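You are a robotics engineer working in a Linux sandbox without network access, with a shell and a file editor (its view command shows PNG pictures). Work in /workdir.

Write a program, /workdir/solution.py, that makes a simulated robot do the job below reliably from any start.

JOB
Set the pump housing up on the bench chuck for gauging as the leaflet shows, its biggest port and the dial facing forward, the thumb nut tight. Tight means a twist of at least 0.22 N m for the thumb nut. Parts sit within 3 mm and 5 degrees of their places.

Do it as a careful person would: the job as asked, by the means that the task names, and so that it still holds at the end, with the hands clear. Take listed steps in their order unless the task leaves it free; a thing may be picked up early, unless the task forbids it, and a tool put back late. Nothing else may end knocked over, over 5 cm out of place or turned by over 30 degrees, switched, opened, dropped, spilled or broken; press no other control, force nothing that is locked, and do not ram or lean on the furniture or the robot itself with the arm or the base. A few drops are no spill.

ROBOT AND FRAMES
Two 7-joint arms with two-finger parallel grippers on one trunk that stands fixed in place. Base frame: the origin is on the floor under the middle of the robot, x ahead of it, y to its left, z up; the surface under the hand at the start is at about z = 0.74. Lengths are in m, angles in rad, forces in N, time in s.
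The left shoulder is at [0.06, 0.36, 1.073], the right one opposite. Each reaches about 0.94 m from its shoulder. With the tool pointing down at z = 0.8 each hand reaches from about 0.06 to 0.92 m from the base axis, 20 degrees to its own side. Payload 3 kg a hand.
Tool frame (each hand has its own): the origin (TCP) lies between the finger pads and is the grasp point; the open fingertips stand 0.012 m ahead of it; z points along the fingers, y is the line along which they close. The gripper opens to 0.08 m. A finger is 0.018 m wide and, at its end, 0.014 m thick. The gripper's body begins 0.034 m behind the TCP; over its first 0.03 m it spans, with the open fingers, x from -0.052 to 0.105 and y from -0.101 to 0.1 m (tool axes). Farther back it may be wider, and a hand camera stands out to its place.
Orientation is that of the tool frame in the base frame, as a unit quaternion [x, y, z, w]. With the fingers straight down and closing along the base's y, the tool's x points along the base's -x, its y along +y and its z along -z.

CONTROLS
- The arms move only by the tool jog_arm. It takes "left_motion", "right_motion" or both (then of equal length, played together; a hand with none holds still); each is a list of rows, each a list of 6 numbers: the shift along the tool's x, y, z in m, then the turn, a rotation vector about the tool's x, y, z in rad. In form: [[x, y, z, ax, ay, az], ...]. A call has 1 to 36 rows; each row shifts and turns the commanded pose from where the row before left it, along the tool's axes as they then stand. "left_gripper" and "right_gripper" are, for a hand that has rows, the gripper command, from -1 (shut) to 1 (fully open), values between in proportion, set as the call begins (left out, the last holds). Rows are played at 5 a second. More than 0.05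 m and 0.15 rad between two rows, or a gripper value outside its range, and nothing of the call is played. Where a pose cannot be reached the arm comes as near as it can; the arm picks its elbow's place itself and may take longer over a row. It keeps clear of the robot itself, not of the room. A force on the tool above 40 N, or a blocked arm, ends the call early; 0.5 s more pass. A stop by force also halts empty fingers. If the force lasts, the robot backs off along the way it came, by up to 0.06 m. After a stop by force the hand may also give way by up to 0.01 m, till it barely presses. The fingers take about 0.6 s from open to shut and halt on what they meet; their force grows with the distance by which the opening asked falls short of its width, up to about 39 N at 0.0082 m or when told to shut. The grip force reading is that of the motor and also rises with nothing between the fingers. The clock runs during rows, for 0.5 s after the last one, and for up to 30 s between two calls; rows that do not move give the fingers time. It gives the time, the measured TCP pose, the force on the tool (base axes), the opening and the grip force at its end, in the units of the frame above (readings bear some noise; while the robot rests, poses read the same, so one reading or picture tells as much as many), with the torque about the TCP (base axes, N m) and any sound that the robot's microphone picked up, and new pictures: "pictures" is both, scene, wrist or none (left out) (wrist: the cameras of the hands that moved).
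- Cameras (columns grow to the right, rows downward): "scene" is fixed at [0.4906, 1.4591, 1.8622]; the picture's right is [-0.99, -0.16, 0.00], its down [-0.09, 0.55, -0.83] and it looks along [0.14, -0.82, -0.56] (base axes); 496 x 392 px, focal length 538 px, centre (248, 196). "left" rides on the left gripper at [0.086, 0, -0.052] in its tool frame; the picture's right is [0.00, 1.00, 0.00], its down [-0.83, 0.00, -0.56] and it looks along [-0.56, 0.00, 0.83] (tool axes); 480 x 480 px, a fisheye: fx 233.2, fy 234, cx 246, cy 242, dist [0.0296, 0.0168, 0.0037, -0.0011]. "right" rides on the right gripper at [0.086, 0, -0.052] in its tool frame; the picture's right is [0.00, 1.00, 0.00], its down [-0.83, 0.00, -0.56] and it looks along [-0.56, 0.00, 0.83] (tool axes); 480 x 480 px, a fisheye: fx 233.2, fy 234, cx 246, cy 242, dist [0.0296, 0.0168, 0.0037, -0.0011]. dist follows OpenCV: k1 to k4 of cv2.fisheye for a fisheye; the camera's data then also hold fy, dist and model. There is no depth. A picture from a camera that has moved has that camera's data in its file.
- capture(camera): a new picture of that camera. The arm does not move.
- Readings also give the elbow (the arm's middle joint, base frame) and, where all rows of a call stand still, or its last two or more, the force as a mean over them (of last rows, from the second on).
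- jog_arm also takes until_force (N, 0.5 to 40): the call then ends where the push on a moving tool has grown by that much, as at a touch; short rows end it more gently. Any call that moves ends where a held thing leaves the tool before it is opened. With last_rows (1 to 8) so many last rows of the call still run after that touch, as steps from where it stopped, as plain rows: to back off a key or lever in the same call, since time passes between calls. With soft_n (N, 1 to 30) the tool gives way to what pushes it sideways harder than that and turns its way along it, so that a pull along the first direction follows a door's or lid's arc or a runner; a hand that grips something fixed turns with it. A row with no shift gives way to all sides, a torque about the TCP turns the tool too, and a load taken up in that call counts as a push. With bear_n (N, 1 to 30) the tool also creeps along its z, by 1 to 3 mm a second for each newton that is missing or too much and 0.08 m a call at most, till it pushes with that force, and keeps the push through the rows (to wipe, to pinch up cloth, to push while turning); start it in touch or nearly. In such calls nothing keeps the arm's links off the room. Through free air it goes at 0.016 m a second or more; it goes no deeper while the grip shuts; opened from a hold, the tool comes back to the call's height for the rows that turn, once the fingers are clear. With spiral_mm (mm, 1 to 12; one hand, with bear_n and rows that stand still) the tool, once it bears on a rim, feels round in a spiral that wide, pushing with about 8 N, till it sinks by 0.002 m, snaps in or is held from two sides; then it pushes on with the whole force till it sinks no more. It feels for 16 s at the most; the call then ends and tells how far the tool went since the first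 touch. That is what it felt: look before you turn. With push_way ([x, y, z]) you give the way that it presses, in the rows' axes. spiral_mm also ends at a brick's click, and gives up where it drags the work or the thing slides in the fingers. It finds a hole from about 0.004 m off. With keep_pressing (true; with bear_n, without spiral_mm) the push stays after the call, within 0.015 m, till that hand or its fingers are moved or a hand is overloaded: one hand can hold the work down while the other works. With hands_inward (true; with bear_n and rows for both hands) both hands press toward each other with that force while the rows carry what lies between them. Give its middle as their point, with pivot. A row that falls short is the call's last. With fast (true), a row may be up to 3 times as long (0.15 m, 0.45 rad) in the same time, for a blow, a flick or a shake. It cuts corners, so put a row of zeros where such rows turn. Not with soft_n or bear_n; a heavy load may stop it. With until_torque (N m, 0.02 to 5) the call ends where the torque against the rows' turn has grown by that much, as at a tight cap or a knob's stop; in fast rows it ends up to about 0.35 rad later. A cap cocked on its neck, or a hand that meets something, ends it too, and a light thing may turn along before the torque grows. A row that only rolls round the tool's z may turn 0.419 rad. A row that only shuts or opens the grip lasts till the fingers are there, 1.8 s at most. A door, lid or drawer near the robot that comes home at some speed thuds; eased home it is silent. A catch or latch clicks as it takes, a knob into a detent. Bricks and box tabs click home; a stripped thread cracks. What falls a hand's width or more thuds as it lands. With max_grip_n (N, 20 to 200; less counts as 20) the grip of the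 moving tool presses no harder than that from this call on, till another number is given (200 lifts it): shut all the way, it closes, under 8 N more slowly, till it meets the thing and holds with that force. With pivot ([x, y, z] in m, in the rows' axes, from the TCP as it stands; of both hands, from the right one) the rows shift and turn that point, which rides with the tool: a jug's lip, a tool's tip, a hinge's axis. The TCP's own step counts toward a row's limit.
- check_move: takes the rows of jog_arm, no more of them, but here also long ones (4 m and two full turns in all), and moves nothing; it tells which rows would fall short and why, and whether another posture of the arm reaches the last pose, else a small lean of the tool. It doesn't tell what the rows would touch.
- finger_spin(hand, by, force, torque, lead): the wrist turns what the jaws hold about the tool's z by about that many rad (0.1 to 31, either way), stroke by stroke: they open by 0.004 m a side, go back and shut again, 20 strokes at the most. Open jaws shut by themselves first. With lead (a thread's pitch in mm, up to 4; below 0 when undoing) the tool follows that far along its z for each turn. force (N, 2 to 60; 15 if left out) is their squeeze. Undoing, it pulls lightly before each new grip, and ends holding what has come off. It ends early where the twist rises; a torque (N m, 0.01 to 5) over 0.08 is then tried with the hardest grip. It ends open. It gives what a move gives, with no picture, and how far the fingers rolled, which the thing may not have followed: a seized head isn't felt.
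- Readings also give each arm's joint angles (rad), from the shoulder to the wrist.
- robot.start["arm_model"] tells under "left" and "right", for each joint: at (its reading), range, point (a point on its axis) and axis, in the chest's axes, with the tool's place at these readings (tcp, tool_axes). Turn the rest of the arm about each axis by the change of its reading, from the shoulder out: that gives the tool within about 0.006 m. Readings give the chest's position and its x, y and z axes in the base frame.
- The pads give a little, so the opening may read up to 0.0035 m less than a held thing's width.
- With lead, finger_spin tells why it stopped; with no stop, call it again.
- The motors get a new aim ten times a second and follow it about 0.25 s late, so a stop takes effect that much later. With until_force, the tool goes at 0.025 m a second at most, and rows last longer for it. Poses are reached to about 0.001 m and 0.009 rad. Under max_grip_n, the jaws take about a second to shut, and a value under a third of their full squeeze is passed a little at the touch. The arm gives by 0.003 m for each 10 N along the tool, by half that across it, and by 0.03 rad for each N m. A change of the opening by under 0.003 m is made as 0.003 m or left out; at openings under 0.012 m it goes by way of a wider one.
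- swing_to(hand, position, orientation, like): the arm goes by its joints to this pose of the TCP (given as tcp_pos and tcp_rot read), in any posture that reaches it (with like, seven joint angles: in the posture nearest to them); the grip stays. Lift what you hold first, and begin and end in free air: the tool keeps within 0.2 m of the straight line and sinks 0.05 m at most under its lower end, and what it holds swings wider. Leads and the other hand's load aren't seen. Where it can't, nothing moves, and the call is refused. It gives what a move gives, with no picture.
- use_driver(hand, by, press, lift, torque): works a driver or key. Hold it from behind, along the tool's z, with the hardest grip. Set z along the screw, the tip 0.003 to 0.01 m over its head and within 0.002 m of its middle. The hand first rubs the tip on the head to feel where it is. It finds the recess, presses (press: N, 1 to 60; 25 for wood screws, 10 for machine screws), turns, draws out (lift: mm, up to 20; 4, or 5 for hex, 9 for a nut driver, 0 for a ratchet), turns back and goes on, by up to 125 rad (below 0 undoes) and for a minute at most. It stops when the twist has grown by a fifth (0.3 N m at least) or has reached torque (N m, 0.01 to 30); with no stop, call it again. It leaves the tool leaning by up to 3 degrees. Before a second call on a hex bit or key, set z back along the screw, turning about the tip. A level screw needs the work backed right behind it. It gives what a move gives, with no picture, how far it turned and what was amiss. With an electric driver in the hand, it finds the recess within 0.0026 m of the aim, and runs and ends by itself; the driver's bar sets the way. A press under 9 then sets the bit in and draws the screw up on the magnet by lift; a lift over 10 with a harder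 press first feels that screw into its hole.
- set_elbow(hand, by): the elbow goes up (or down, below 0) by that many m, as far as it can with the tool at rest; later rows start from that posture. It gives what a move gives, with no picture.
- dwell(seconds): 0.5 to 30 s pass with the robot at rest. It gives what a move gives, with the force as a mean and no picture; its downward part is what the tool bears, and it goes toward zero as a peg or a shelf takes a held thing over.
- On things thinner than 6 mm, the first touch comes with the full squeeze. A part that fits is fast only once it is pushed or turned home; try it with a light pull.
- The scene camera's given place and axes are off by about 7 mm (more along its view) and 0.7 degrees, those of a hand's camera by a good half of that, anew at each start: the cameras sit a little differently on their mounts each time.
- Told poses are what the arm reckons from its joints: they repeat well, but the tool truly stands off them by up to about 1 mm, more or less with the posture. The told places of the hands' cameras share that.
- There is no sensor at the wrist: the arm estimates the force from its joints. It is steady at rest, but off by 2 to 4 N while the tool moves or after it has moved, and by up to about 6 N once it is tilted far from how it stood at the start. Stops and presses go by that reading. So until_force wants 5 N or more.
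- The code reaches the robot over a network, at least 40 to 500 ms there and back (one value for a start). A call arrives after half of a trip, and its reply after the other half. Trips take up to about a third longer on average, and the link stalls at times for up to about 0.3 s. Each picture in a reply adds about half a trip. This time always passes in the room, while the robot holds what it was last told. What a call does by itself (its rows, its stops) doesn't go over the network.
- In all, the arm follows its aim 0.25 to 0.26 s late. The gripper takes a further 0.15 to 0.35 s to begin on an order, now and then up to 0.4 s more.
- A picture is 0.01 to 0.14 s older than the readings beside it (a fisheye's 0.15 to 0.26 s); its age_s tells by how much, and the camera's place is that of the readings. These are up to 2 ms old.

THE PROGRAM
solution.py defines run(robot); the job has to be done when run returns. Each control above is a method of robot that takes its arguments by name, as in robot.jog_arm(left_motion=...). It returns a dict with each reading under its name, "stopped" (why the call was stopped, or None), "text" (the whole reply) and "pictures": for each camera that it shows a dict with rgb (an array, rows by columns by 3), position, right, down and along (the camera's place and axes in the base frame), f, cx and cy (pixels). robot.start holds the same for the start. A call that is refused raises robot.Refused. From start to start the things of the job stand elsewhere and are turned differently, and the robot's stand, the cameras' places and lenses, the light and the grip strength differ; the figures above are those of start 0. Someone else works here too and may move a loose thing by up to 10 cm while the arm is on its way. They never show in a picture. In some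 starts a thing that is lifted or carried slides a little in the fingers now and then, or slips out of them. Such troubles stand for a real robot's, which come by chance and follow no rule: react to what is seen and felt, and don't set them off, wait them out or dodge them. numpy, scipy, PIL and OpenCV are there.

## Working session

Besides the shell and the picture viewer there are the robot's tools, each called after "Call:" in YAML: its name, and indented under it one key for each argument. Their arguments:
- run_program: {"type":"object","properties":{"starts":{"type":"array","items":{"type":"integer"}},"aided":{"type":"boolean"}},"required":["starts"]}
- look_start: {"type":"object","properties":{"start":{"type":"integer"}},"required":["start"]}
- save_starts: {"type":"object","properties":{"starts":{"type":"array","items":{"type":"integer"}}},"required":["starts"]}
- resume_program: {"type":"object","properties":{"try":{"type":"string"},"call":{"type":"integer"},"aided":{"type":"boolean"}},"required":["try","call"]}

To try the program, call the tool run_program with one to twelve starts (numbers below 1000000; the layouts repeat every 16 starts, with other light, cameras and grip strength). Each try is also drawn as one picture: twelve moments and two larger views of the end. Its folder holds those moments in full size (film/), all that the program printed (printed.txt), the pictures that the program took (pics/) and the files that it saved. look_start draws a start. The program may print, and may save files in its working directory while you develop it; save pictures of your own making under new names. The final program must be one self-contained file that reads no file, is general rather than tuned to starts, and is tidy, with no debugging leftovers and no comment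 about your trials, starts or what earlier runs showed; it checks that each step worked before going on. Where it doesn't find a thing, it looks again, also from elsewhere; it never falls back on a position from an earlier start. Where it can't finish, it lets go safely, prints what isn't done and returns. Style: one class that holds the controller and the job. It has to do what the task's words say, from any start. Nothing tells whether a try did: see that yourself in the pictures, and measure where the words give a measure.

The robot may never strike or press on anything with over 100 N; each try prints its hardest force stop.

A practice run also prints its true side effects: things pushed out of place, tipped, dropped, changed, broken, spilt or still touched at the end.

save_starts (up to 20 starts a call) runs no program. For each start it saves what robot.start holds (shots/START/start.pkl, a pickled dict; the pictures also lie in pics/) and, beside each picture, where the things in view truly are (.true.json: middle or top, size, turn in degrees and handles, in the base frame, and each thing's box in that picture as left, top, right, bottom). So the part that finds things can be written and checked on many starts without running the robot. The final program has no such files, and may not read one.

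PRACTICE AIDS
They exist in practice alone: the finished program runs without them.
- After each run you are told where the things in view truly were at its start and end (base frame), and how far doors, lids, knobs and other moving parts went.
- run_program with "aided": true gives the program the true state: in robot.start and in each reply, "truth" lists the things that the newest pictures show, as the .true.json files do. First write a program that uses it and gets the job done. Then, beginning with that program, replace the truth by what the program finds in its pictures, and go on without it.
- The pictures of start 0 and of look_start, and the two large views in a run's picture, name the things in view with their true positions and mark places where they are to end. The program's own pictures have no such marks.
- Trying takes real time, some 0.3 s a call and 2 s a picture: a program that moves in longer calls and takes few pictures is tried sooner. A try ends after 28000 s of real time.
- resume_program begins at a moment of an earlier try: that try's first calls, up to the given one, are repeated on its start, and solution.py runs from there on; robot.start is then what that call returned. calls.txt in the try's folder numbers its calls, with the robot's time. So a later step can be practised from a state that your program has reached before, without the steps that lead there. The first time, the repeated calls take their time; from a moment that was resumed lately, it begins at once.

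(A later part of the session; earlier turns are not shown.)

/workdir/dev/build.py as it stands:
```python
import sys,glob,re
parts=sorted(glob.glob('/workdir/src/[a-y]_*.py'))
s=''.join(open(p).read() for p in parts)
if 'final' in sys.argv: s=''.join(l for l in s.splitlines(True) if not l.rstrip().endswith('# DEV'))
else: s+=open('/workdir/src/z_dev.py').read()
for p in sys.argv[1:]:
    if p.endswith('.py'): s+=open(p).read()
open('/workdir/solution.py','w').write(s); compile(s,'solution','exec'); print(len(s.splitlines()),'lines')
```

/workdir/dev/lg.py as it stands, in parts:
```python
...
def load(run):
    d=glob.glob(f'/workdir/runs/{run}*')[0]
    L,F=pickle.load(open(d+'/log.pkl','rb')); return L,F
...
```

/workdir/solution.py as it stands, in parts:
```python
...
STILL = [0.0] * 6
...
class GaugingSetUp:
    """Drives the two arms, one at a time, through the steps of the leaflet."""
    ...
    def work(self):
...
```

View /workdir/runs/019_start49/film.png

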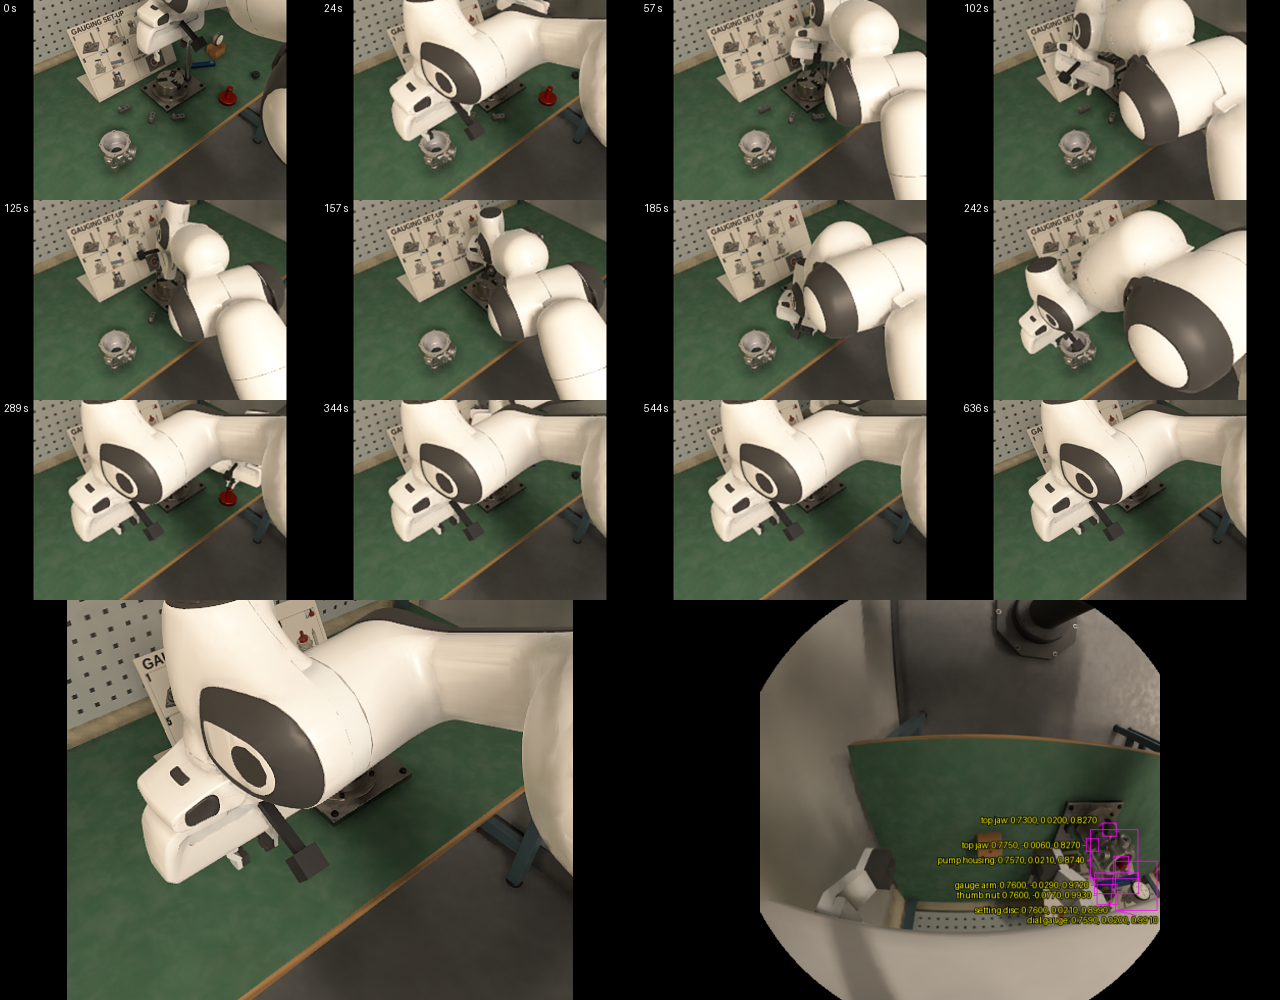

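```bash
cd /workdir; for d in runs/0*; do [ -f $d/log.txt ] && grep -H -E "slipped|left the tool" $d/log.txt | grep -E "SETBACK" ; done | sed -E 's/runs\/([0-9]+_start[0-9]+).*the (.*) slipped.*/\2 \1/' | sort | awk '{k=$1" "$2; a[k]=a[k]" "$3; n[k]++} END{for(k in a) print k, n[k], a[k]}'; ls runs | wc -l; cat dev/mkres.py; cat dev/t5.py dev/t6.py
```

```text
dial gauge 1  016_start56
pump housing 4  016_start56 016_start56 019_start47 019_start48
thumb nut 6  015_start8 016_start44 016_start45 019_start47 019_start54 019_start54
setting disc 3  015_start8 017_start37 019_start49
gauge arm 2  015_start8 015_start8
top jaw 10  016_start37 016_start37 016_start42 017_start37 019_start38 019_start47 019_start47 019_start47 019_start53 019_start57
45
# builds solution.py that goes on from the state of an earlier try:  mkres.py RUN view 'python statements'
import base64,zlib,os
from st2 import *
run=sys.argv[1]; k=int(sys.argv[2]); job=state(run,k); L,F=load(run)
if len(sys.argv)>3: exec(sys.argv[3])
start=pickle.load(open('/workdir/shots/%d/start.pkl'%(int(run.split('start')[1])%16),'rb'))
keep={key:start[key] for key in ('arm_model','chest position','left_joint angles','right_joint angles')}
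datum={}
for e in L[14:]:
    datum[e['hand']]=[P for kk,P in e['things'] if kk=='chuck'][0]
for h in HANDS: datum.setdefault(h,job.the('chuck').pose)
S=dict(keep=keep,mount={e['hand']:e['mount'] for e in L},tone={e['hand']:e['tone'] for e in L},datum=datum,spots=job.spots,bench=job.bench,hand=job.hand,
  things=[(t.pose,t.found,t.fallen,t.seated) for t in job.things],tight=job.the('nut').seated)
print([(t.kind,t.found,t.seated) for t in job.things if not t.found or t.seated])
open('x_res.py','w').write('''
def _resume(robot):
    import base64, zlib
    S = _pickle.loads(zlib.decompress(base64.b64decode(%r)))
    now = dict(robot.start); robot.start = {**now, **S['keep']}
    job = GaugingSetUp(robot); job.state = now
    job.mount, job.bench_tone, job.datum, job.spots, job.bench, job.hand, job.nut_tight = (S[k] for k in 'mount tone datum spots bench hand tight'.split())
    for t, s in zip(job.things, S['things']): t.pose, t.found, t.fallen, t.seated = s
    job.get_bearings = lambda: None
    job.work()
_run = _resume
'''%base64.b64encode(zlib.compress(pickle.dumps(S))).decode())
os.system('python3 build.py x_res.py')
# feasibility of resting states
from st2 import *
def prepared(s,kind,n=0):
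    job=job_for(s); job.learn_bench_tone(); job.find_fixtures([job.view_of(h,job.robot.start['pictures'][h]) for h in HANDS]); set_truth(job,s); job.nut_tight=True
    for k in ORDER[:ORDER.index(kind)+n]:
        th=[t for t in job.every(k) if not t.seated][0]; th.pose=job.seats(k)[0]; th.seated=True
    return job
def chain(job,th):
    out=[]; start=th.pose; job.slack=0; others=[t for t in job.every(th.kind) if t is not th and not t.seated]
    for t in others: t.seated=True; t.hide=True
    for _ in range(7):
        try: p,direct=job.choose(th.kind)
        except RuntimeError:
            th.found=True; out.append('x')
            if out[-4:]==['x']*4: break
            continue
        out.append('%s%.1f'%(p.hand[0],p.cost))
        if direct: out.append('OK'); break
        th.pose=settled(th.kind,p.goal,job.bench); out.append(str(th.pose[2,:3].round(1)).replace(' ','')+('t' if gap(th.pose,p.goal)[1]>0.2 else ''))
    th.pose=start
    for t in others: t.seated=False
    return out
if __name__=='__main__':
  for kind in sys.argv[1:]:
    job=prepared(0,kind); th=job.the(kind); c=transform(th.pose,th.shape.centre)*(1,1,0)
    if kind=='dial': c=np.array([0.68,-0.25,0])
    for up in UPS[kind][1:]:
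        for yaw in (10,130):
            th.pose=shifted(lying(kind,up,0.74,[yaw])[0],c); t0=time.time()
            print(kind,np.round(up,1),yaw,' '.join(chain(job,th)),'%.0fs'%(time.time()-t0),flush=True)
from t5 import *
rng=np.random.default_rng(int(sys.argv[2])); t00=time.time(); n=bad=0
while time.time()-t00<480:
  kind=rng.choice(sys.argv[1].split(',')); s=int(rng.integers(16))
  job=prepared(s,kind,int(rng.integers(3)) if kind=='jaw' else 0); th=[t for t in job.every(kind) if not t.seated][0]; c=transform(th.pose,th.shape.centre)*(1,1,0)
  for rep in range(4):
    up=UPS[kind][rng.integers(kind=='dial',len(UPS[kind]))] if rng.random()<0.7 or kind=='dial' else Z
    while True:
        p=c+np.r_[rng.normal(0,0.06,2),0]; P=shifted(lying(kind,up,0.74,[rng.uniform(0,360)])[0],p)
        if p[0]>0.5 and job.room(transform(P,th.shape.skin)+Z*0.002,job.covers(th))>0.0005: break
    th.pose=P; t0=time.time(); out=chain(job,th); n+=1
    if out[-1]!='OK' or 'x' in out or time.time()-t0>40:
        bad+=out[-1]!='OK'
        near=sorted((round(job.room(transform(P,th.shape.skin)+Z*0.002*0,[(t.shape,t.pose)]) if 0 else distance_to(t.shape,transform(inverse(t.pose)@P,th.shape.skin)).min()*1e3),t.kind) for t in job.things if t is not th)[:2]
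        print(s,kind,np.round(up,1),show(P),near,' '.join(out),'%.0fs'%(time.time()-t0),flush=True)
print(n,'cases',bad,'bad')
```

```bash
cd /workdir; cat dev/st2.py; ls runs; ls runs/010_start8; sed -n 110,124p runs/010_start8/calls.txt | cut -c1-200; grep -nE "view|housing" runs/010_start8/log.txt | sed -n 30,60p | cut -c1-160
```

```text
from lg import *
def state(run,k=-1,fix={}):
    L,F=load(run); e=L[k]; job=job_for(int(run.split('start')[1])%16)
    for kind,P in e['things']:
        th=[t for t in job.every(kind) if not t.found][0]; th.pose=P.copy(); th.found=True
    job.bench=job.the('chuck').pose[2,3]; job.hand=e['hand']; job.nut_tight=True
    for kind in ORDER:
        for t in job.every(kind):
            if t.found and not t.seated and kind==job.next_kind():
                if np.linalg.norm(job.misfit(t,job.seats(kind))[1])<3: t.seated=True
    places=np.array([P[:2,3] for _,P in L[16]['things']])
    grid = job.the('chuck').pose[:2, 3] + np.mgrid[-0.28:0.11:0.04, -0.48:0.49:0.04].reshape(2, -1).T
    job.spots = grid[((grid > places.min(0) - 0.01) & (grid < places.max(0) + 0.01)).all(1)]
    return job
def why(job,hand,thing,g,pose,rise):
    tool=pose@g.pose; raised=shifted(tool,Z*rise*MM); ob=job.covers(thing); backed=tool@frame(Z*-0.025)
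    if tool[2,2]>-0.15: return 'up'
    p=job.posture(hand,tool); q=job.posture(hand,raised)
    if min(p.spare_reach,q.spare_reach)<0.008: return 'reach'
    if min(p.spare_roll,q.spare_roll)<0.04: return 'roll'
    if min(p.bend,q.bend)<0.15: return 'bend'
    if min(job.finger_room(a,g.opening,ob) for a in (tool,backed))<0.0015: return 'finger'
    if min(job.hand_room(hand,a,ob) for a in (tool,backed,raised))<0.004: return 'body'
    return 'ok'
def census(job,thing,grasps,pose,rise):
    import collections
    return {h:dict(collections.Counter(why(job,h,thing,g,pose,rise) for g in grasps)) for h in HANDS}
if __name__=='__main__':
    job=state('016_start38')
    th=[t for t in job.every('jaw') if not t.seated and t.pose[2,3]<0.76][0]
    for t in job.every('jaw'):
        if t is not th and not t.seated: t.pose=job.misfit(t,job.seats('jaw'))[0]; t.seated=True
    print(show(th.pose),[t.seated for t in job.every('jaw')],len(GRASPS['jaw']),len(job.spots))
    print('pick',census(job,th,GRASPS['jaw'],th.pose,30)); print('seat',census(job,th,GRASPS['jaw'],job.seats('jaw')[0],20))
    job=state('016_start45'); th=job.the('nut'); th.pose=shifted(lying('nut',-Z,job.bench,[0])[0],(0.5174,-0.326,0)); th.found=True
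    G=ALL_GRASPS['nut']; print('nut',len(G),census(job,th,G,th.pose,30))
    print(sorted({round(np.degrees(np.arccos(-g.pose[2,2]))) for g in G}))
    print(sorted({round(np.degrees(np.arccos(-(th.pose@g.pose)[2,2]))) for g in G if why(job,'right',th,g,th.pose,30)=='ok'}))
    for goals in job.layings(th): print(len(goals),show(goals[0]),goals[0][2,:3],job.plan([th],G,goals,20) is not None)
    job=state('016_start37'); th=[t for t in job.every('jaw') if not t.found][0]
    th.pose=shifted(lying('jaw',Y,job.bench,[0])[0],(0,0,0)); 
    for up in (Y,-Y):
      for d in range(0,360,3):
        P=lying('jaw',up,job.bench,[d])[0]
        if abs((_y:=np.degrees(np.arctan2(P[1,0],P[0,0])))+99)<1.5 and P[0,2]<0: th.pose=shifted(P,(0.65,0.075,0))
    th.found=True; print(show(th.pose),th.pose[:3,2])
    G=ALL_GRASPS['jaw']; print('jaw',len(G),census(job,th,G,th.pose,30))
    for goals in job.layings(th): print(len(goals),show(goals[0]),goals[0][2,:3],job.plan([th],G,goals,20) is not None)
002_start0
003_start6
004_start8
005_start13
006_start13
008_start8
009_start8
010_start8
011_start8
012_start12
012_start7
013_start0
014_start7
015_start0
015_start1
015_start14
015_start15
015_start3
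015_start8
016_start34
016_start36
016_start37
016_start38
016_start39
016_start40
016_start41
016_start42
016_start43
016_start44
016_start45
016_start56
017_start37
018_start45
019_start38
019_start46
019_start47
019_start48
019_start49
019_start50
019_start51
019_start52
019_start53
019_start54
019_start55
019_start57
calls.txt
film
film.png
pics
printed.txt
solution.py
110 230.9 s jog_arm
111 232.1 s jog_arm
112 233.6 s jog_arm
113 234.8 s jog_arm
114 236.0 s jog_arm
115 237.2 s jog_arm
116 239.6 s jog_arm
117 241.1 s jog_arm
118 243.1 s jog_arm
119 245.0 s jog_armgrep: runs/010_start8/log.txt: No such file or directory
```

```bash
cd /workdir; tail -12 runs/010_start8/printed.txt | cut -c1-200; tail -3 runs/011_start8/calls.txt; tail -5 runs/011_start8/printed.txt | cut -c1-200; ls runs/011_start8 runs/010_start8/film; cat dev/lg.py dev/base.py 2>/dev/null | head -90
```

```text
mv 228.6 [0.7465, 0.4068, 0.8426] 0.0118 28.2 [-0.3, -0.4, -10.2] [0.29, 0.22, -0.02] None None [([0.764, 0.371, 0.807], 1, -107.0)]
mv 229.8 [0.7466, 0.407, 0.8681] 0.0118 28.3 [-0.3, -1.3, -10.1] [0.52, 0.13, -0.08] None None [([0.764, 0.371, 0.833], 1, -107.0)]
mv 230.9 [0.7463, 0.407, 0.8929] 0.0118 28.6 [-0.2, -0.3, -11.5] [0.37, 0.23, 0.01] None None [([0.764, 0.372, 0.858], 1, -107.0)]
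mv 232.1 [0.7466, 0.4074, 0.9178] 0.0118 28.2 [0.2, -1.5, -10.4] [0.62, 0.16, 0.0] None None [([0.764, 0.372, 0.882], 1, -107.0)]
mv 233.6 [0.7484, 0.4064, 0.9489] 0.0145 0.0 [-1.1, -0.9, -1.0] [0.12, -0.05, -0.11] stopped in row 2 (left hand): the force on the tool passed its limit at 40 N (the readings are from after the stop)
mv 234.8 [0.7477, 0.4063, 0.9695] 0.0 22.2 [-0.9, -1.4, -1.1] [0.12, -0.04, -0.12] None None [([0.543, 0.495, 0.784], 180, -135.0)]
mv 236.0 [0.7473, 0.4061, 0.9953] 0.0 21.4 [-1.0, -0.4, -0.7] [0.02, -0.09, -0.08] None None [([0.543, 0.495, 0.784], 180, -135.0)]
mv 237.2 [0.7473, 0.4058, 1.0197] 0.0 21.3 [-1.5, -0.3, -0.4] [-0.03, -0.11, -0.05] None None [([0.543, 0.495, 0.784], 180, -135.0)]
mv 239.6 [0.7476, 0.3063, 1.0206] 0.0 21.9 [0.5, 0.6, 0.6] [-0.03, 0.14, 0.08] None None [([0.543, 0.495, 0.784], 180, -135.0)]
mv 241.1 [0.7477, 0.4056, 1.0199] 0.0 21.7 [-0.7, -1.3, -0.9] [0.19, -0.02, 0.04] None None [([0.543, 0.495, 0.784], 180, -135.0)]
mv 243.1 [0.7487, 0.4064, 0.8716] 0.0 21.9 [1.1, -0.8, 0.1] [0.03, 0.13, -0.05] None None [([0.543, 0.495, 0.784], 180, -135.0)]
mv 245.0 [0.749, 0.4059, 1.0199] 0.0 22.2 [0.7, -0.2, -0.5] [0.02, 0.09, 0.01] None None [([0.543, 0.495, 0.784], 180, -135.0)]
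201 611.3 s capture
202 634.8 s finger_spin
203 635.0 s capture
stopped: the twist at the wrist rose to the torque asked for
again 0.35 555.3 [0.7559, -0.0738, 0.9983] 0.051 [-1.2, -1.8, 0.0] tz 0.09 2.007 2  None [([0.76, -0.029, 0.972], 0, -90.0), ([0.76, -0.077, 0.993], 0, -129.0)]
again 0.45 593.8 [0.7571, -0.0766, 0.9973] 0.0506 [-0.5, -1.1, -1.6] tz 0.05 1.117 4 the twist at the wrist rose to the torque asked for None [([0.76, -0.029, 0.972], 0, -91.0), ([0.76, -0.077, 0.993]
again 0.6 611.1 [0.7605, -0.0769, 0.9974] 0.0504 [-0.4, 0.0, -0.6] tz 0.11 2.007 3  None [([0.76, -0.029, 0.972], 0, -91.0), ([0.76, -0.077, 0.993], 0, -130.0)]
again 0.9 634.8 [0.7596, -0.0762, 0.9981] 0.0519 [0.4, -0.1, -1.1] tz 0.09 2.007 3  None [([0.76, -0.029, 0.972], 0, -91.0), ([0.76, -0.077, 0.993], 0, -132.0)]
runs/010_start8/film:
00_217s.png
01_217s.png
02_229s.png
03_229s.png
04_229s.png
05_229s.png
06_241s.png
07_241s.png
08_241s.png
09_241s.png
10_245s.png
11_245s.png

runs/011_start8:
calls.txt
film
film.png
pics
printed.txt
solution.py
from t3 import *
from cam import mont,bright,save
def load(run):
    d=glob.glob(f'/workdir/runs/{run}*')[0]
    L,F=pickle.load(open(d+'/log.pkl','rb')); return L,F
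def V(e): return make_view(e['pic'],e['tool'],e['opening'],e['mount'],e['tone'])
def covs(e,kind,pose=None):
    return [(SHAPES[k],P) for k,P in e['things'] if k!=kind or (kind=='jaw' and gap(P,pose)[0]>0.012)]
def crop(v,shape,T,n=400,over=True,cov=[],scale=1.25):
    c=transform(T,shape.centre); eye=v.camera[:3,3]; ax=axes_along(c-eye,v.camera[:3,1])
    half=scale*shape.radius/np.linalg.norm(c-eye); t=((np.arange(n)+.5)/n*2-1)*half
    d=t[None,:,None]*ax[:,0]+t[:,None,None]*ax[:,1]+ax[:,2]
    im=np.ascontiguousarray(bright(np.clip(sample(v.image,project(v,d@v.camera[:3,:3])),0,255)))
    if over:
        e_=transform(inverse(T),eye); P,seen=edge_places(shape,e_),edges_in_sight(shape,e_); W=transform(T,P[seen]); W=W[~covered(v,W,cov)]
        q=(W-eye)@ax; q=(q[:,:2]/q[:,2:]/half+1)*n/2-.5
        for p in q: cv2.circle(im,tuple((p*16).astype(int)),22,(255,0,255) if 'red' not in shape.colours else (0,255,255),-1,cv2.LINE_AA,4)
    return im
def label(im,s): cv2.putText(im,str(s),(4,14),0,0.5,(255,255,0),1,cv2.LINE_AA); return im
def sheet(run,kind,pick=None,n=330,cols=4,name='a',over=True):
    L,F=load(run); ims=[]
    fs=[f for f in F if f[1]==kind]
    for i,(k,_,T,sc) in enumerate(fs):
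        if pick and i not in pick: continue
        ims.append(label(crop(V(L[k]),SHAPES[kind],T,n,over,covs(L[k],kind,T)),f'{i} v{k} {sc:.2f}'))
    mont(ims,cols,name)
if __name__=='__main__':
    sheet(sys.argv[1],sys.argv[2],eval(sys.argv[3]) if len(sys.argv)>3 else None)
import numpy as np, pickle
from scipy.spatial.transform import Rotation as Rot
CAM_P=np.array([0.086,0,-0.052])
CAM_R=np.array([[0,1,0],[-0.827,0,-0.5622],[-0.5622,0,0.827]]).T
DOWN=np.diag([-1.,1,-1])
def Rz(a): return Rot.from_rotvec([0,0,a]).as_matrix()
def Ry(a): return Rot.from_rotvec([0,a,0]).as_matrix()
def Rx(a): return Rot.from_rotvec([a,0,0]).as_matrix()
class B:
    def __init__(s,robot):
        s.r=robot; s.last=robot.start; s.n=0
    def pose(s,h):
        return np.array(s.last[h+'_tcp_pos']), Rot.from_quat(s.last[h+'_tcp_rot']).as_matrix()
    def rows(s,p0,R0,p,R,step=0.04,ang=0.13,nmin=1):
        rv=Rot.from_matrix(R0.T@R).as_rotvec()
        n=max(nmin,int(np.ceil(np.linalg.norm(p-p0)/step)),int(np.ceil(np.linalg.norm(rv)/ang)))
        out=[]
        for i in range(n):
            Ri=R0@Rot.from_rotvec(rv*i/n).as_matrix()
            out.append(list(map(float,Ri.T@(p-p0)/n))+list(map(float,rv/n)))
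        return out
    def jog(s,h,rows,grip=None,**kw):
        a={h+'_motion':rows}
        if grip is not None: a[h+'_gripper']=grip
        s.last=s.r.jog_arm(**a,**kw); return s.last
    def move(s,h,p,R=None,grip=None,step=0.04,ang=0.13,nmin=1,settle=0,**kw):
        p0,R0=s.pose(h); p=np.array(p,float)
        if R is None: R=R0
        rows=s.rows(p0,R0,p,R,step,ang,nmin)+[[0]*6]*settle
        for i in range(0,len(rows),36):
            s.jog(h,rows[i:i+36],grip,**kw)
            if s.last['stopped']: break
        p1,R1=s.pose(h)
        print('move',h,np.round(p,4),'err mm',np.round((p1-p)*1e3,1),'deg',np.round(np.degrees(Rot.from_matrix(R1@R.T).as_rotvec()),2),'F',s.last[h+'_ft_force'],'w',s.last[h+'_width'],s.last['stopped'],'t',s.last['t'])
        return s.last
    def look_pose(s,target,along,dist,right=None):
        along=np.array(along,float); along/=np.linalg.norm(along)
        if right is None: right=np.array([0,1.,0])
        right=np.array(right,float); right=right-along*(right@along); right/=np.linalg.norm(right)
        Rc=np.array([right,np.cross(along,right),along]).T
        u,_,v=np.linalg.svd(Rc@CAM_R.T); R=u@v
        return np.array(target)-along*dist-R@CAM_P,R
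    def cam_at(s,cp,R):
        return np.array(cp)-R@CAM_P
    def snap(s,h):
        r=s.r.capture(camera=h); return r
    def shot(s,h,tag=''):
        r=s.r.capture(camera=h)
        pic=r['pictures'][h]
        if not hasattr(s,'log'): s.log=[]
        s.log.append(dict(tag=tag,hand=h,pic=pic,read={k:v for k,v in s.last.items() if k not in('pictures','text','arm_model')},truth=r.get('truth')))
        return pic
    def dump(s):
        pickle.dump(s.log,open('log.pkl','wb'))
def tool(yaw=0,pitch=0,roll=0):
    return Rz(np.radians(yaw))@Ry(-np.radians(pitch))@Rx(np.radians(roll))@DOWN
def lean(R,az,deg):
    a=np.radians(az); ax=np.array([-np.sin(a),np.cos(a),0])
    return Rot.from_rotvec(ax*np.radians(deg)).as_matrix()@R
```

View /workdir/runs/010_start8/film.png

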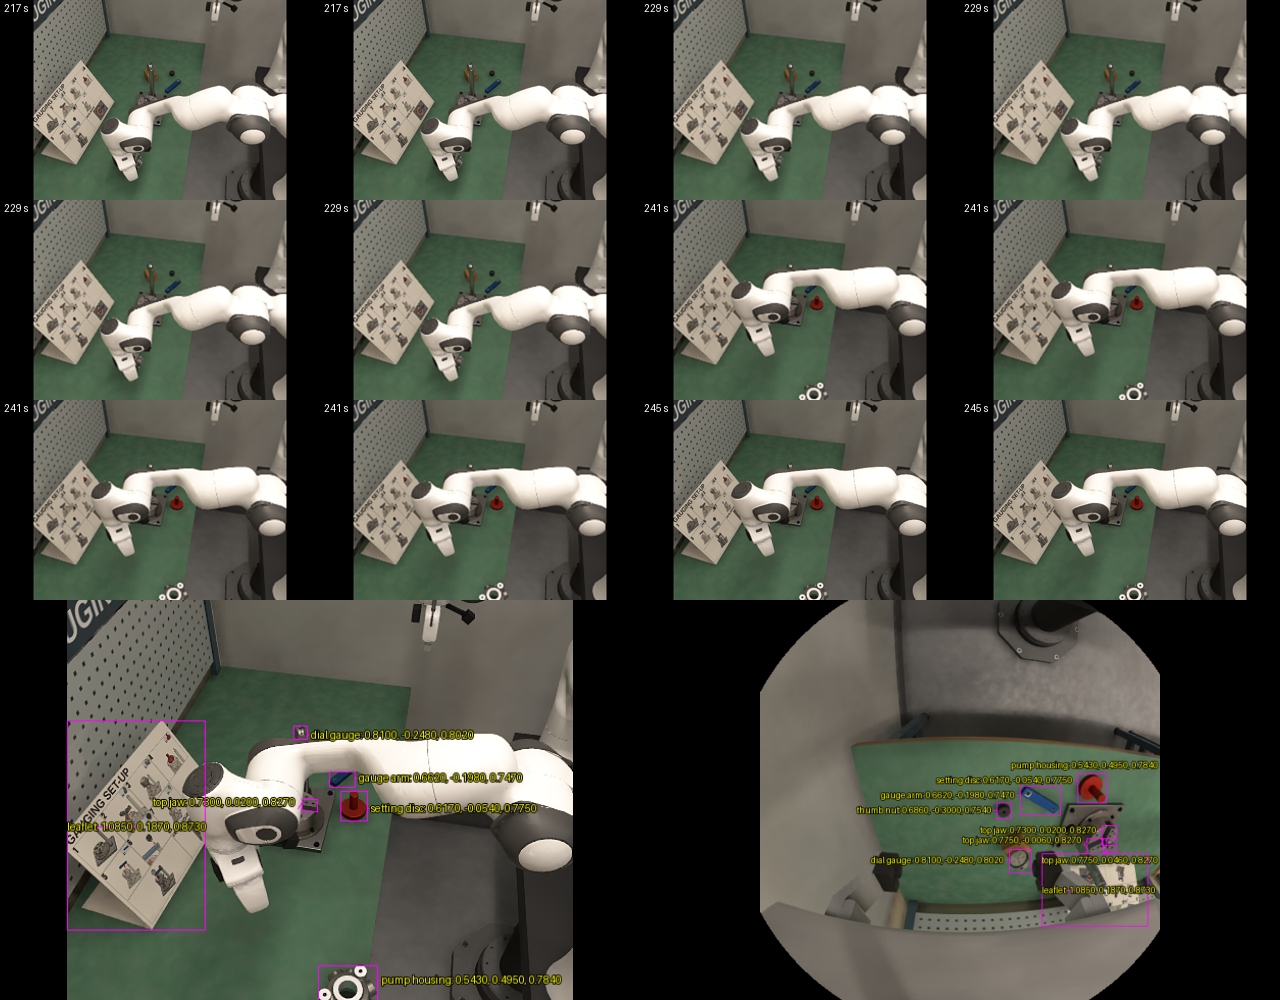

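```bash
cd /workdir/dev; cat > mkres2.py <<'E'
# builds solution.py that starts anew from the state of an earlier try without a log:  mkres2.py START
import base64,zlib,os,pickle,sys
start=pickle.load(open('/workdir/shots/%s/start.pkl'%sys.argv[1],'rb'))
keep={key:start[key] for key in ('arm_model','chest position','left_joint angles','right_joint angles')}
open('x_res.py','w').write('''
def _resume(robot):
    import base64, zlib
    keep = _pickle.loads(zlib.decompress(base64.b64decode(%r)))
    robot.jog_arm(left_motion=[STILL]*4, left_gripper=1.0)
    robot.swing_to(hand='left', position=[0.58,0.2,1.13], orientation=[0,1,0,0], like=list(keep['left_joint angles']))
    a = robot.capture(camera='left'); b = robot.capture(camera='right')
    robot.start = {**b, **keep, 'pictures': {**a['pictures'], **b['pictures']}}
    job = GaugingSetUp(robot); job.state = b
    job.work()
_run = _resume
'''%base64.b64encode(zlib.compress(pickle.dumps(keep))).decode())
os.system('python3 build.py x_res.py')
E
python3 mkres2.py 8
```

```text
1735 lines
```

Call:
resume_program:
  try: "010_start8"
  call: 119
  aided: true

```text
start 8: the program ran to its end; ended at 250 s after 4 calls; force stops 1, the hardest at 40 N; side effects: none; picture: runs/020_start8/film.png
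truly, at the start (base frame, m): top jaw middle [0.559, 0.214, 0.754], turned -67.0 degrees; top jaw middle [0.551, 0.127, 0.754], turned -98.0 degrees; top jaw middle [0.667, 0.231, 0.754], turned -69.0 degrees; pump housing middle [0.766, 0.37, 0.784], turned -106.0 degrees; setting disc middle [0.617, -0.054, 0.775], turned -98.0 degrees; gauge arm middle [0.662, -0.198, 0.747], turned -119.0 degrees; dial gauge middle [0.81, -0.248, 0.802], turned -55.0 degrees; thumb nut middle [0.686, -0.3, 0.754], turned -104.0 degrees
truly, at the end (base frame, m): top jaw middle [0.775, -0.006, 0.827], turned -60.0 degrees; top jaw middle [0.73, 0.02, 0.827], turned 180.0 degrees; top jaw middle [0.775, 0.046, 0.827], turned 60.0 degrees; pump housing middle [0.543, 0.495, 0.784], turned -135.0 degrees; setting disc middle [0.617, -0.054, 0.775], turned -98.0 degrees; gauge arm middle [0.662, -0.198, 0.747], turned -119.0 degrees; dial gauge middle [0.81, -0.248, 0.802], turned -55.0 degrees; thumb nut middle [0.686, -0.3, 0.754], turned -104.0 degrees
CRASH d], self.bench_tone.get(hand))
                              ~~~~~~~~~^^^^^^
  File "solution.py", line 980, in tool
    return frame(self.state[hand + '_tcp_pos'], Rotation.from_quat(self.state[hand + '_tcp_rot']).as_matrix())
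                 ~~~~~~~~~~^^^^^^^^^^^^^^^^^^^
KeyError: 'left_tcp_pos'

real s 292 cpu 3 views 0
```

```bash
cd /workdir/dev; sed -i "s/    robot.swing_to(hand='left'/    now = robot.swing_to(hand='left'/; s/robot.start = {\*\*b, /robot.start = {**now, /; s/job.state = b/job.state = now/" mkres2.py; python3 mkres2.py 8
```

```text
1735 lines
```

Call:
resume_program:
  try: "010_start8"
  call: 119
  aided: true

```text
start 8: the program ran to its end; ended at 2939 s after 643 calls; force stops 0; side effects: check housing on the floor; picture: runs/021_start8/film.png
truly, at the start (base frame, m): top jaw middle [0.559, 0.214, 0.754], turned -67.0 degrees; top jaw middle [0.551, 0.127, 0.754], turned -98.0 degrees; top jaw middle [0.667, 0.231, 0.754], turned -69.0 degrees; pump housing middle [0.766, 0.37, 0.784], turned -106.0 degrees; setting disc middle [0.617, -0.054, 0.775], turned -98.0 degrees; gauge arm middle [0.662, -0.198, 0.747], turned -119.0 degrees; dial gauge middle [0.81, -0.248, 0.802], turned -55.0 degrees; thumb nut middle [0.686, -0.3, 0.754], turned -104.0 degrees
truly, at the end (base frame, m): top jaw middle [0.775, -0.006, 0.827], turned -60.0 degrees; top jaw middle [0.73, 0.02, 0.827], turned -179.0 degrees; top jaw middle [0.775, 0.046, 0.827], turned 60.0 degrees; pump housing middle [0.369, 0.055, 0.055], turned -30.0 degrees; setting disc middle [0.617, -0.054, 0.775], turned -98.0 degrees; gauge arm middle [0.662, -0.198, 0.747], turned -119.0 degrees; dial gauge middle [0.81, -0.248, 0.802], turned -55.0 degrees; thumb nut middle [0.686, -0.3, 0.754], turned -104.0 degrees
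Setback: the top jaw slipped out of the fingers.
Setback: something has been moved.
Setback: something has been moved.
Setback: the top jaw slipped out of the fingers.
Setback: the fingers did not close on the pump housing.
Setback: the fingers did not close on the pump housing.
Setback: the fingers did not close on the pump housing.
Setback: the fingers did not close on the pump housing.
Setback: something has been moved.
Setback: a pump housing was not found.
Stopped: the pump housing could not be fitted.
Not in place: pump housing, setting disc, gauge arm, dial gauge, thumb nut.
real s 3522 cpu 1359 views 246
```

```bash
cd /workdir; grep -vE "view|base |hover" runs/021*/log.txt | cut -c1-190 | head -150
```

```text
chuck 0.601 (755.4 17.9 740.1 yaw -0.3 up[-0.2 0.3 1.00])
leaflet 0.92 (989.5 194.7 740.3 yaw -6.9 up[0.1 -0.0 1.00])
calibrated right 6 [-1.52  1.77 -7.61  5.64  6.56  6.51] (759.8 21.0 739.2 yaw -0.2 up[0.0 -0.1 1.00]) 0.61
calibrated left 6 [-0.03  2.5   1.84 -0.9   5.1  -2.57] (760.1 20.2 739.8 yaw -0.0 up[0.0 0.0 1.00]) 0.604
   leads leaflet 0.95/0.96
  found leaflet 0.95 (990.6 197.4 743.5 yaw -6.6 up[0.5 -0.1 1.00]) truth [1.085, 0.187, 0.873] yaw -97.0 tilt 0 d [ 6.  -1.4  0.7]
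   leads housing 0.10/0.11 0.07/0.09 0.07/0.09 0.09/0.10
   leads disc 0.90/0.91 0.17/0.20 0.13/0.17
  found disc 0.9 (616.7 -53.7 738.8 yaw -0.0 up[0.0 0.1 1.00]) truth [0.617, -0.054, 0.775] yaw -98.0 tilt 0 d [-0.3  0.3 -1.4]
   leads arm 0.84/0.86 0.59/0.61 0.53/0.53 0.50/0.51 0.41/0.43
  found arm 0.84 (638.0 -239.0 739.5 yaw 60.5 up[0.1 0.0 1.00]) truth [0.662, -0.198, 0.747] yaw -119.0 tilt 0 d [-0.2  1.  -0.5]
   leads dial 0.61/0.76 0.41/0.49 0.04/0.04
  found dial 0.61 (810.3 -247.1 823.2 yaw 34.8 up[-0.1 -0.1 1.00]) truth [0.81, -0.248, 0.802] yaw -55.0 tilt 0 d [-0.1  0.6 -1.1]
   leads rest 0.94/0.96 0.93/0.95 0.62/0.67 0.58/0.61 0.31/0.32
  found rest 0.94 (810.3 -247.5 739.7 yaw -145.5 up[-0.0 0.1 1.00]) 
   leads jaw 0.16/0.35 0.08/0.35 0.08/0.35 0.10/0.34 0.11/0.33
   leads jaw 0.16/0.35 0.08/0.35 0.08/0.35 0.10/0.34 0.11/0.33
   leads jaw 0.16/0.35 0.08/0.35 0.08/0.35 0.10/0.34 0.11/0.33
   leads nut 0.76/0.87 0.00/0.00 0.19/0.48 0.00/0.00 0.01/0.01
  found nut 0.76 (684.7 -299.5 739.0 yaw 0.0 up[-0.0 0.0 1.00]) truth [0.686, -0.3, 0.754] yaw -104.0 tilt 0 d [-1.3  0.5 -0.9]
   leads housing 
   leads housing 
   leads housing 0.20/0.26 0.19/0.25 0.22/0.28 0.23/0.24 0.24/0.27
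   leads housing 
   leads housing 0.02/0.07 0.01/0.01 0.01/0.01 0.01/0.01 0.01/0.01
   leads housing 
   leads housing 0.24/0.26 0.20/0.23 0.23/0.27 0.19/0.23 0.21/0.24
   leads housing 0.04/0.17 0.06/0.19 0.08/0.17 0.08/0.16 0.05/0.17
   leads housing 0.17/0.59 0.24/0.48 0.50/0.58 0.14/0.50
   leads housing 0.49/0.58
   leads housing 0.51/0.58 0.23/0.64 0.15/0.62 0.21/0.62
  found housing 0.51 (434.5 -60.3 811.9 yaw 80.0 up[56.1 -0.2 -0.20]) truth [0.543, 0.495, 0.784] yaw -135.0 tilt 180 d [ -66.  -554.8   16.3]
   leads jaw 0.28/0.30 0.27/0.28 0.26/0.27 0.29/0.29 0.29/0.29
   leads jaw 0.18/0.18 0.17/0.19 0.13/0.19 0.16/0.18
   leads jaw 0.32/0.33 0.29/0.30 0.29/0.29 0.26/0.26 0.27/0.28
   leads jaw 0.22/0.30 0.24/0.32 0.23/0.24 0.23/0.26 0.06/0.27
   leads jaw 0.05/0.07 0.00/0.00 0.12/0.27 0.15/0.27 0.27/0.28
   leads jaw 0.06/0.16 0.04/0.06 0.11/0.16 0.05/0.16 0.16/0.36
   leads jaw 0.11/0.17 0.19/0.31 0.20/0.24 0.21/0.30 0.18/0.21
   leads jaw 
   leads jaw 0.33/0.35 0.32/0.33 0.27/0.28 0.26/0.27 0.28/0.30
   leads jaw 0.22/0.36 0.20/0.28 0.16/0.29 0.20/0.23 0.17/0.22
   leads jaw 0.35/0.35 0.30/0.31 0.30/0.32 0.23/0.25 0.27/0.30
   leads jaw 0.22/0.35 0.17/0.26 0.24/0.31 0.15/0.15 0.19/0.19
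   leads jaw 0.78/0.83 0.75/0.77 0.80/0.83 0.71/0.77 0.71/0.78
   leads jaw 0.80/0.83
  found jaw 0.8 (723.1 20.9 829.6 yaw 0.6 up[1.5 -1.7 -1.00]) truth [0.73, 0.02, 0.827] yaw 180.0 tilt 0 d [  0.4   0.6 -11.3]
  judge jaw False [0.30 -0.01 16.96 | 178.1 0.6 2.3] truth [0.73, 0.02, 0.827] yaw 180.0 tilt 0 d [  0.4   0.6 -11.3]
   leads jaw 0.26/0.27 0.30/0.31 0.30/0.30 0.28/0.29 0.28/0.29
   leads jaw 0.31/0.31
   leads jaw 0.15/0.16 0.17/0.21 0.15/0.16 0.20/0.28
   leads jaw 0.08/0.08 0.14/0.18 0.10/0.11 0.09/0.10 0.14/0.15
   leads jaw 0.03/0.03 0.05/0.05 0.00/0.00 0.18/0.22 0.18/0.23
   leads jaw 0.05/0.08 0.11/0.13 0.07/0.08 0.07/0.09 0.06/0.08
   leads jaw 
   leads jaw 0.34/0.34 0.32/0.32 0.26/0.28 0.31/0.31 0.26/0.26
   leads jaw 0.22/0.34 0.34/0.36 0.20/0.21 0.23/0.26 0.21/0.22
   leads jaw 0.22/0.35 0.23/0.31 0.13/0.28 0.16/0.27 0.13/0.30
   leads jaw 0.23/0.35 0.34/0.35 0.29/0.29 0.31/0.33 0.32/0.32
   leads jaw 0.73/0.77 0.73/0.76 0.72/0.80 0.55/0.55 0.54/0.56
   leads jaw 0.74/0.78
  found jaw 0.74 (779.2 52.7 813.6 yaw -119.1 up[-0.9 -0.0 1.00]) truth [0.775, 0.046, 0.827] yaw 60.0 tilt 0 d [0.6 0.7 0.6]
  judge jaw True [0.73 -0.04 0.86 | -0.1 -0.9 1.1] truth [0.775, 0.046, 0.827] yaw 60.0 tilt 0 d [0.6 0.7 0.6]
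   leads jaw 0.42/0.42 0.29/0.29 0.30/0.31 0.30/0.31 0.27/0.28
   leads jaw 0.43/0.44
   leads jaw 0.08/0.08 0.15/0.16 0.14/0.18 0.18/0.21
   leads jaw 0.24/0.30 0.18/0.23 0.17/0.26 0.02/0.25 0.18/0.26
   leads jaw 0.01/0.01 0.58/0.60 0.56/0.58 0.29/0.29 0.25/0.26
  found jaw 0.58 (412.4 -100.8 739.7 yaw 176.0 up[-0.0 -0.0 1.00]) truth [0.73, 0.02, 0.827] yaw 180.0 tilt 0 d [-324.5 -120.3  -73.2]
  judge jaw False [-310.49 -121.75 -72.94 | 0.1 -0.2 176.2] truth [0.73, 0.02, 0.827] yaw 180.0 tilt 0 d [-324.5 -120.3  -73.2]
PLAN jaw right False 3.8 pick (0.713 0.021 0.831 cam 1 z[0.20 -0.03]) place (0.542 0.191 0.760 cam -30 z[0.40 -0.23]) t 692.9
 approach 0.74 (723.6 20.3 830.7 yaw -0.7 up[0.2 -0.2 -1.00]) truth [0.73, 0.02, 0.827] yaw 180.0 tilt 0 d [  0.5   0.2 -10.3]
 gripped 20.8 27.7 [0.28 -0.03 0.74 | 0.3 0.4 0.1]
  held 0.65 [-0.01 -0.05 0.19 | 0.3 0.9 0.0] 20.8
  held 0.64 [-0.22 0.02 0.44 | 0.2 -0.2 0.1] 20.8
  held 0.68 [-0.25 0.05 0.44 | 0.2 -0.5 -0.0] 20.8
  released 0.84 0.0 (550.5 186.3 755.9 yaw -29.4 up[3.7 -2.6 -1.00])
  judge jaw False [-172.37 165.41 -56.80 | 172.3 -45.6 6.4] truth [0.557, 0.183, 0.754] yaw 151.0 tilt 0 d [  0.4  -0.7 -11.6]
  released 0.86 0.84 (550.5 186.3 755.3 yaw -29.4 up[0.1 -2.6 -1.00])
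  judge jaw False [-172.32 165.40 -57.41 | 171.5 -45.4 1.1] truth [0.557, 0.183, 0.754] yaw 151.0 tilt 0 d [ -0.4  -0.7 -12.6]
  released 0.9 0.86 (550.6 186.4 756.3 yaw -29.4 up[1.1 -1.3 -1.00])
  judge jaw False [-172.24 165.43 -56.42 | 172.9 -45.7 2.1] truth [0.557, 0.183, 0.754] yaw 151.0 tilt 0 d [ -0.1  -0.4 -11.6]
PLAN jaw left False 5.24 pick (0.559 0.187 0.758 cam 60 z[-0.19 -0.39]) place (0.573 0.181 0.763 cam -179 z[-0.68 0.01]) t 743.5
 approach 0.82 (550.7 186.2 756.8 yaw -29.3 up[0.2 -0.6 -1.00]) truth [0.557, 0.183, 0.754] yaw 151.0 tilt 0 d [ -0.3  -0.3 -11.3]
 approach 0.64 (550.8 186.1 756.9 yaw -29.2 up[0.1 -0.4 -1.00]) truth [0.557, 0.183, 0.754] yaw 151.0 tilt 0 d [ -0.1  -0.3 -11.2]
 gripped 49.6 28.3 [-1.01 -0.43 0.43 | 0.0 -0.2 -0.5]
  held 0.63 [-0.06 -0.42 -0.45 | 0.2 -1.4 -0.1] 49.6
  held 0.52 [0.00 0.00 0.00 | -0.0 -0.0 0.0] 49.6
   slid 0.51 -> 0.61 [-3.94 -0.78 2.67 | 0.9 0.0 1.2]
  held 0.61 [0.00 0.00 0.00 | -0.0 -0.0 0.0] 49.6
  held 0.61 [0.05 -0.04 -0.05 | 0.1 0.0 0.1] 49.6
  released 0.54 0.0 (581.8 174.3 749.6 yaw 92.7 up[-57.2 -2.7 -0.00])
  judge jaw False [-141.30 154.11 -63.66 | -68.0 -71.3 71.3] truth [0.578, 0.181, 0.75] yaw -88.0 tilt 90 d [-10.6  -0.5  -0.4]
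  released 0.66 0.56 (582.1 174.5 749.3 yaw 92.1 up[-57.2 -2.1 -0.05])
  judge jaw False [-141.01 154.25 -64.00 | -69.7 -73.3 68.9] truth [0.578, 0.181, 0.75] yaw -88.0 tilt 90 d [-10.2  -0.1  -1.3]
  released 0.65 0.56 (582.1 174.4 749.4 yaw 92.2 up[-57.2 -2.2 -0.04])
  judge jaw False [-141.07 154.14 -63.84 | -69.3 -73.2 69.0] truth [0.578, 0.181, 0.75] yaw -88.0 tilt 90 d [-10.3  -0.3  -1.1]
PLAN jaw left False 3.86 pick (0.569 0.181 0.759 cam -178 z[0.46 0.03]) place (0.560 0.171 0.759 cam 90 z[0.00 0.68]) t 794.7
 approach 0.65 (581.1 174.2 750.5 yaw 91.7 up[-57.3 -1.7 -0.02]) truth [0.578, 0.181, 0.75] yaw -88.0 tilt 90 d [-11.2  -0.4   0.2]
 approach 0.5 (581.7 173.7 750.6 yaw 91.0 up[-57.3 -1.0 -0.02]) truth [0.578, 0.181, 0.75] yaw -88.0 tilt 90 d [-10.5  -0.6   0.3]
 gripped 49.6 27.6 [-0.07 -0.47 -0.20 | -0.0 0.3 -0.4]
  held 0.49 [0.11 -0.02 -0.67 | 0.1 0.5 0.2] 49.6
   stopped: stopped in row 14 (left hand): the held thing left the tool; the commanded pose is now the measured 
  LOST jaw fallen True
SETBACK the top jaw slipped out of the fingers t 816.4
   leads jaw 0.00/0.70 0.00/0.71 0.00/0.61 0.00/0.60 0.00/0.60
   leads jaw 0.72/0.73 0.19/0.69 0.62/0.72 0.49/0.54
  found jaw 0.72 (778.1 -11.5 813.9 yaw 120.8 up[-0.1 -0.4 1.00]) truth [0.775, -0.006, 0.827] yaw -60.0 tilt 0 d [-0.4  0.3  1. ]
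  judge jaw True [-0.52 0.30 0.61 | 0.4 -0.1 0.8] truth [0.775, -0.006, 0.827] yaw -60.0 tilt 0 d [-0.4  0.3  1. ]
PLAN jaw left False 3.99 pick (0.391 -0.099 0.757 cam 176 z[0.34 -0.02]) place (0.458 -0.259 0.757 cam 180 z[0.34 -0.00]) t 840.3
 approach 0.07 (419.5 -100.9 739.8 yaw 179.3 up[-0.0 -0.0 1.00]) truth [0.775, -0.006, 0.827] yaw -60.0 tilt 0 d [-362.4  -94.8  -73.1]
  LOST jaw fallen False
  LOST housing fallen False
SETBACK something has been moved t 852.8
   leads housing 0.24/0.55 0.29/0.56 0.24/0.56 0.32/0.63 0.23/0.53
   leads housing 0.41/0.58 0.36/0.66
   leads housing 0.35/0.54
   leads housing 0.22/0.66 0.18/0.62 0.25/0.60 0.21/0.57 0.21/0.60
   leads housing 0.25/0.65 0.24/0.69
   leads housing 0.21/0.70 0.37/0.64 0.34/0.66
   leads housing 0.21/0.23 0.31/0.57 0.20/0.54 0.17/0.50
   leads housing 0.49/0.56 0.31/0.72 0.44/0.66 0.33/0.67
   leads housing 0.46/0.71 0.32/0.69 0.49/0.58
  found housing 0.46 (777.9 -38.0 869.6 yaw -87.7 up[-56.9 -0.1 0.11]) truth [0.543, 0.495, 0.784] yaw -135.0 tilt 180 d [ 190.8 -532.5   87.7]
   leads jaw 0.06/0.10 0.15/0.36 0.13/0.23 0.06/0.09 0.13/0.18
   leads jaw 0.17/0.38 0.05/0.25 0.07/0.18 0.10/0.21 0.13/0.19
   leads jaw 0.14/0.14 0.14/0.22 0.20/0.35 0.22/0.24 0.08/0.09
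   leads jaw 0.19/0.29 0.16/0.21 0.15/0.20 0.14/0.17 0.16/0.21
  LOST housing fallen False
   leads jaw 0.00/0.38 0.00/0.33 0.00/0.31 0.00/0.30 0.00/0.30
   leads jaw 0.30/0.38 0.24/0.27 0.19/0.20 0.25/0.31 0.20/0.20
   leads jaw 0.00/0.40 0.05/0.38 0.10/0.35 0.00/0.35 0.02/0.33
   leads jaw 0.11/0.36 0.17/0.18 0.18/0.20 0.20/0.22 0.17/0.22
   leads jaw 0.02/0.06 0.02/0.03 0.03/0.03 0.11/0.36 0.12/0.35
   leads jaw 0.10/0.36 0.11/0.29 0.04/0.30 0.13/0.26 0.06/0.28
   leads jaw 0.15/0.23 0.22/0.35 0.25/0.35 0.28/0.31 0.18/0.34
   leads jaw 0.27/0.29 0.21/0.23 0.21/0.21 0.01/0.24 0.00/0.23
   travel failed True (0.822 0.049 0.953 cam 20 z[0.32 0.12]) (0.804 0.075 0.948 cam 23 z[0.31 0.12]) [2.855, -1.443, -1.587, 1.182, -1.765, 1.504, -1.833]
   leads jaw 0.14/0.35 0.19/0.31 0.17/0.28 0.22/0.26 0.17/0.28
   leads jaw 0.20/0.36 0.21/0.29 0.17/0.29 0.19/0.23 0.11/0.28
   leads jaw 0.23/0.34 0.17/0.28 0.23/0.29 0.17/0.25 0.17/0.27
   leads jaw 0.19/0.38 0.21/0.30 0.15/0.30 0.08/0.30 0.11/0.28
   leads jaw 0.13/0.15 0.15/0.23 0.18/0.29 0.15/0.17 0.19/0.20
   leads jaw 0.08/0.15 0.34/0.58 0.08/0.19 0.50/0.51 0.12/0.12
   leads jaw 0.49/0.54 0.18/0.23
   leads jaw 0.47/0.51 0.19/0.20 0.11/0.11
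  found jaw 0.47 (775.7 -108.6 763.2 yaw -28.7 up[0.3 57.1 0.08]) truth [0.775, -0.006, 0.827] yaw -60.0 tilt 0 d [  1.8 -89.1 -55.9]
  judge jaw False [52.89 -129.50 -49.51 | -69.8 -59.7 -65.1] truth [0.775, -0.006, 0.827] yaw -60.0 tilt 0 d [  1.8 -89.1 -55.9]
PLAN jaw right False 2.76 pick (0.779 -0.105 0.787 cam 87 z[-0.13 0.42]) place (0.488 -0.179 0.781 cam 180 z[-0.34 0.00]) t 1214.1
 approach 0.13 (778.3 -112.2 755.5 yaw -52.8 up[5.2 56.2 0.17]) truth [0.775, -0.006, 0.827] yaw -60.0 tilt 0 d [  5.6 -93.7 -62.4]
```

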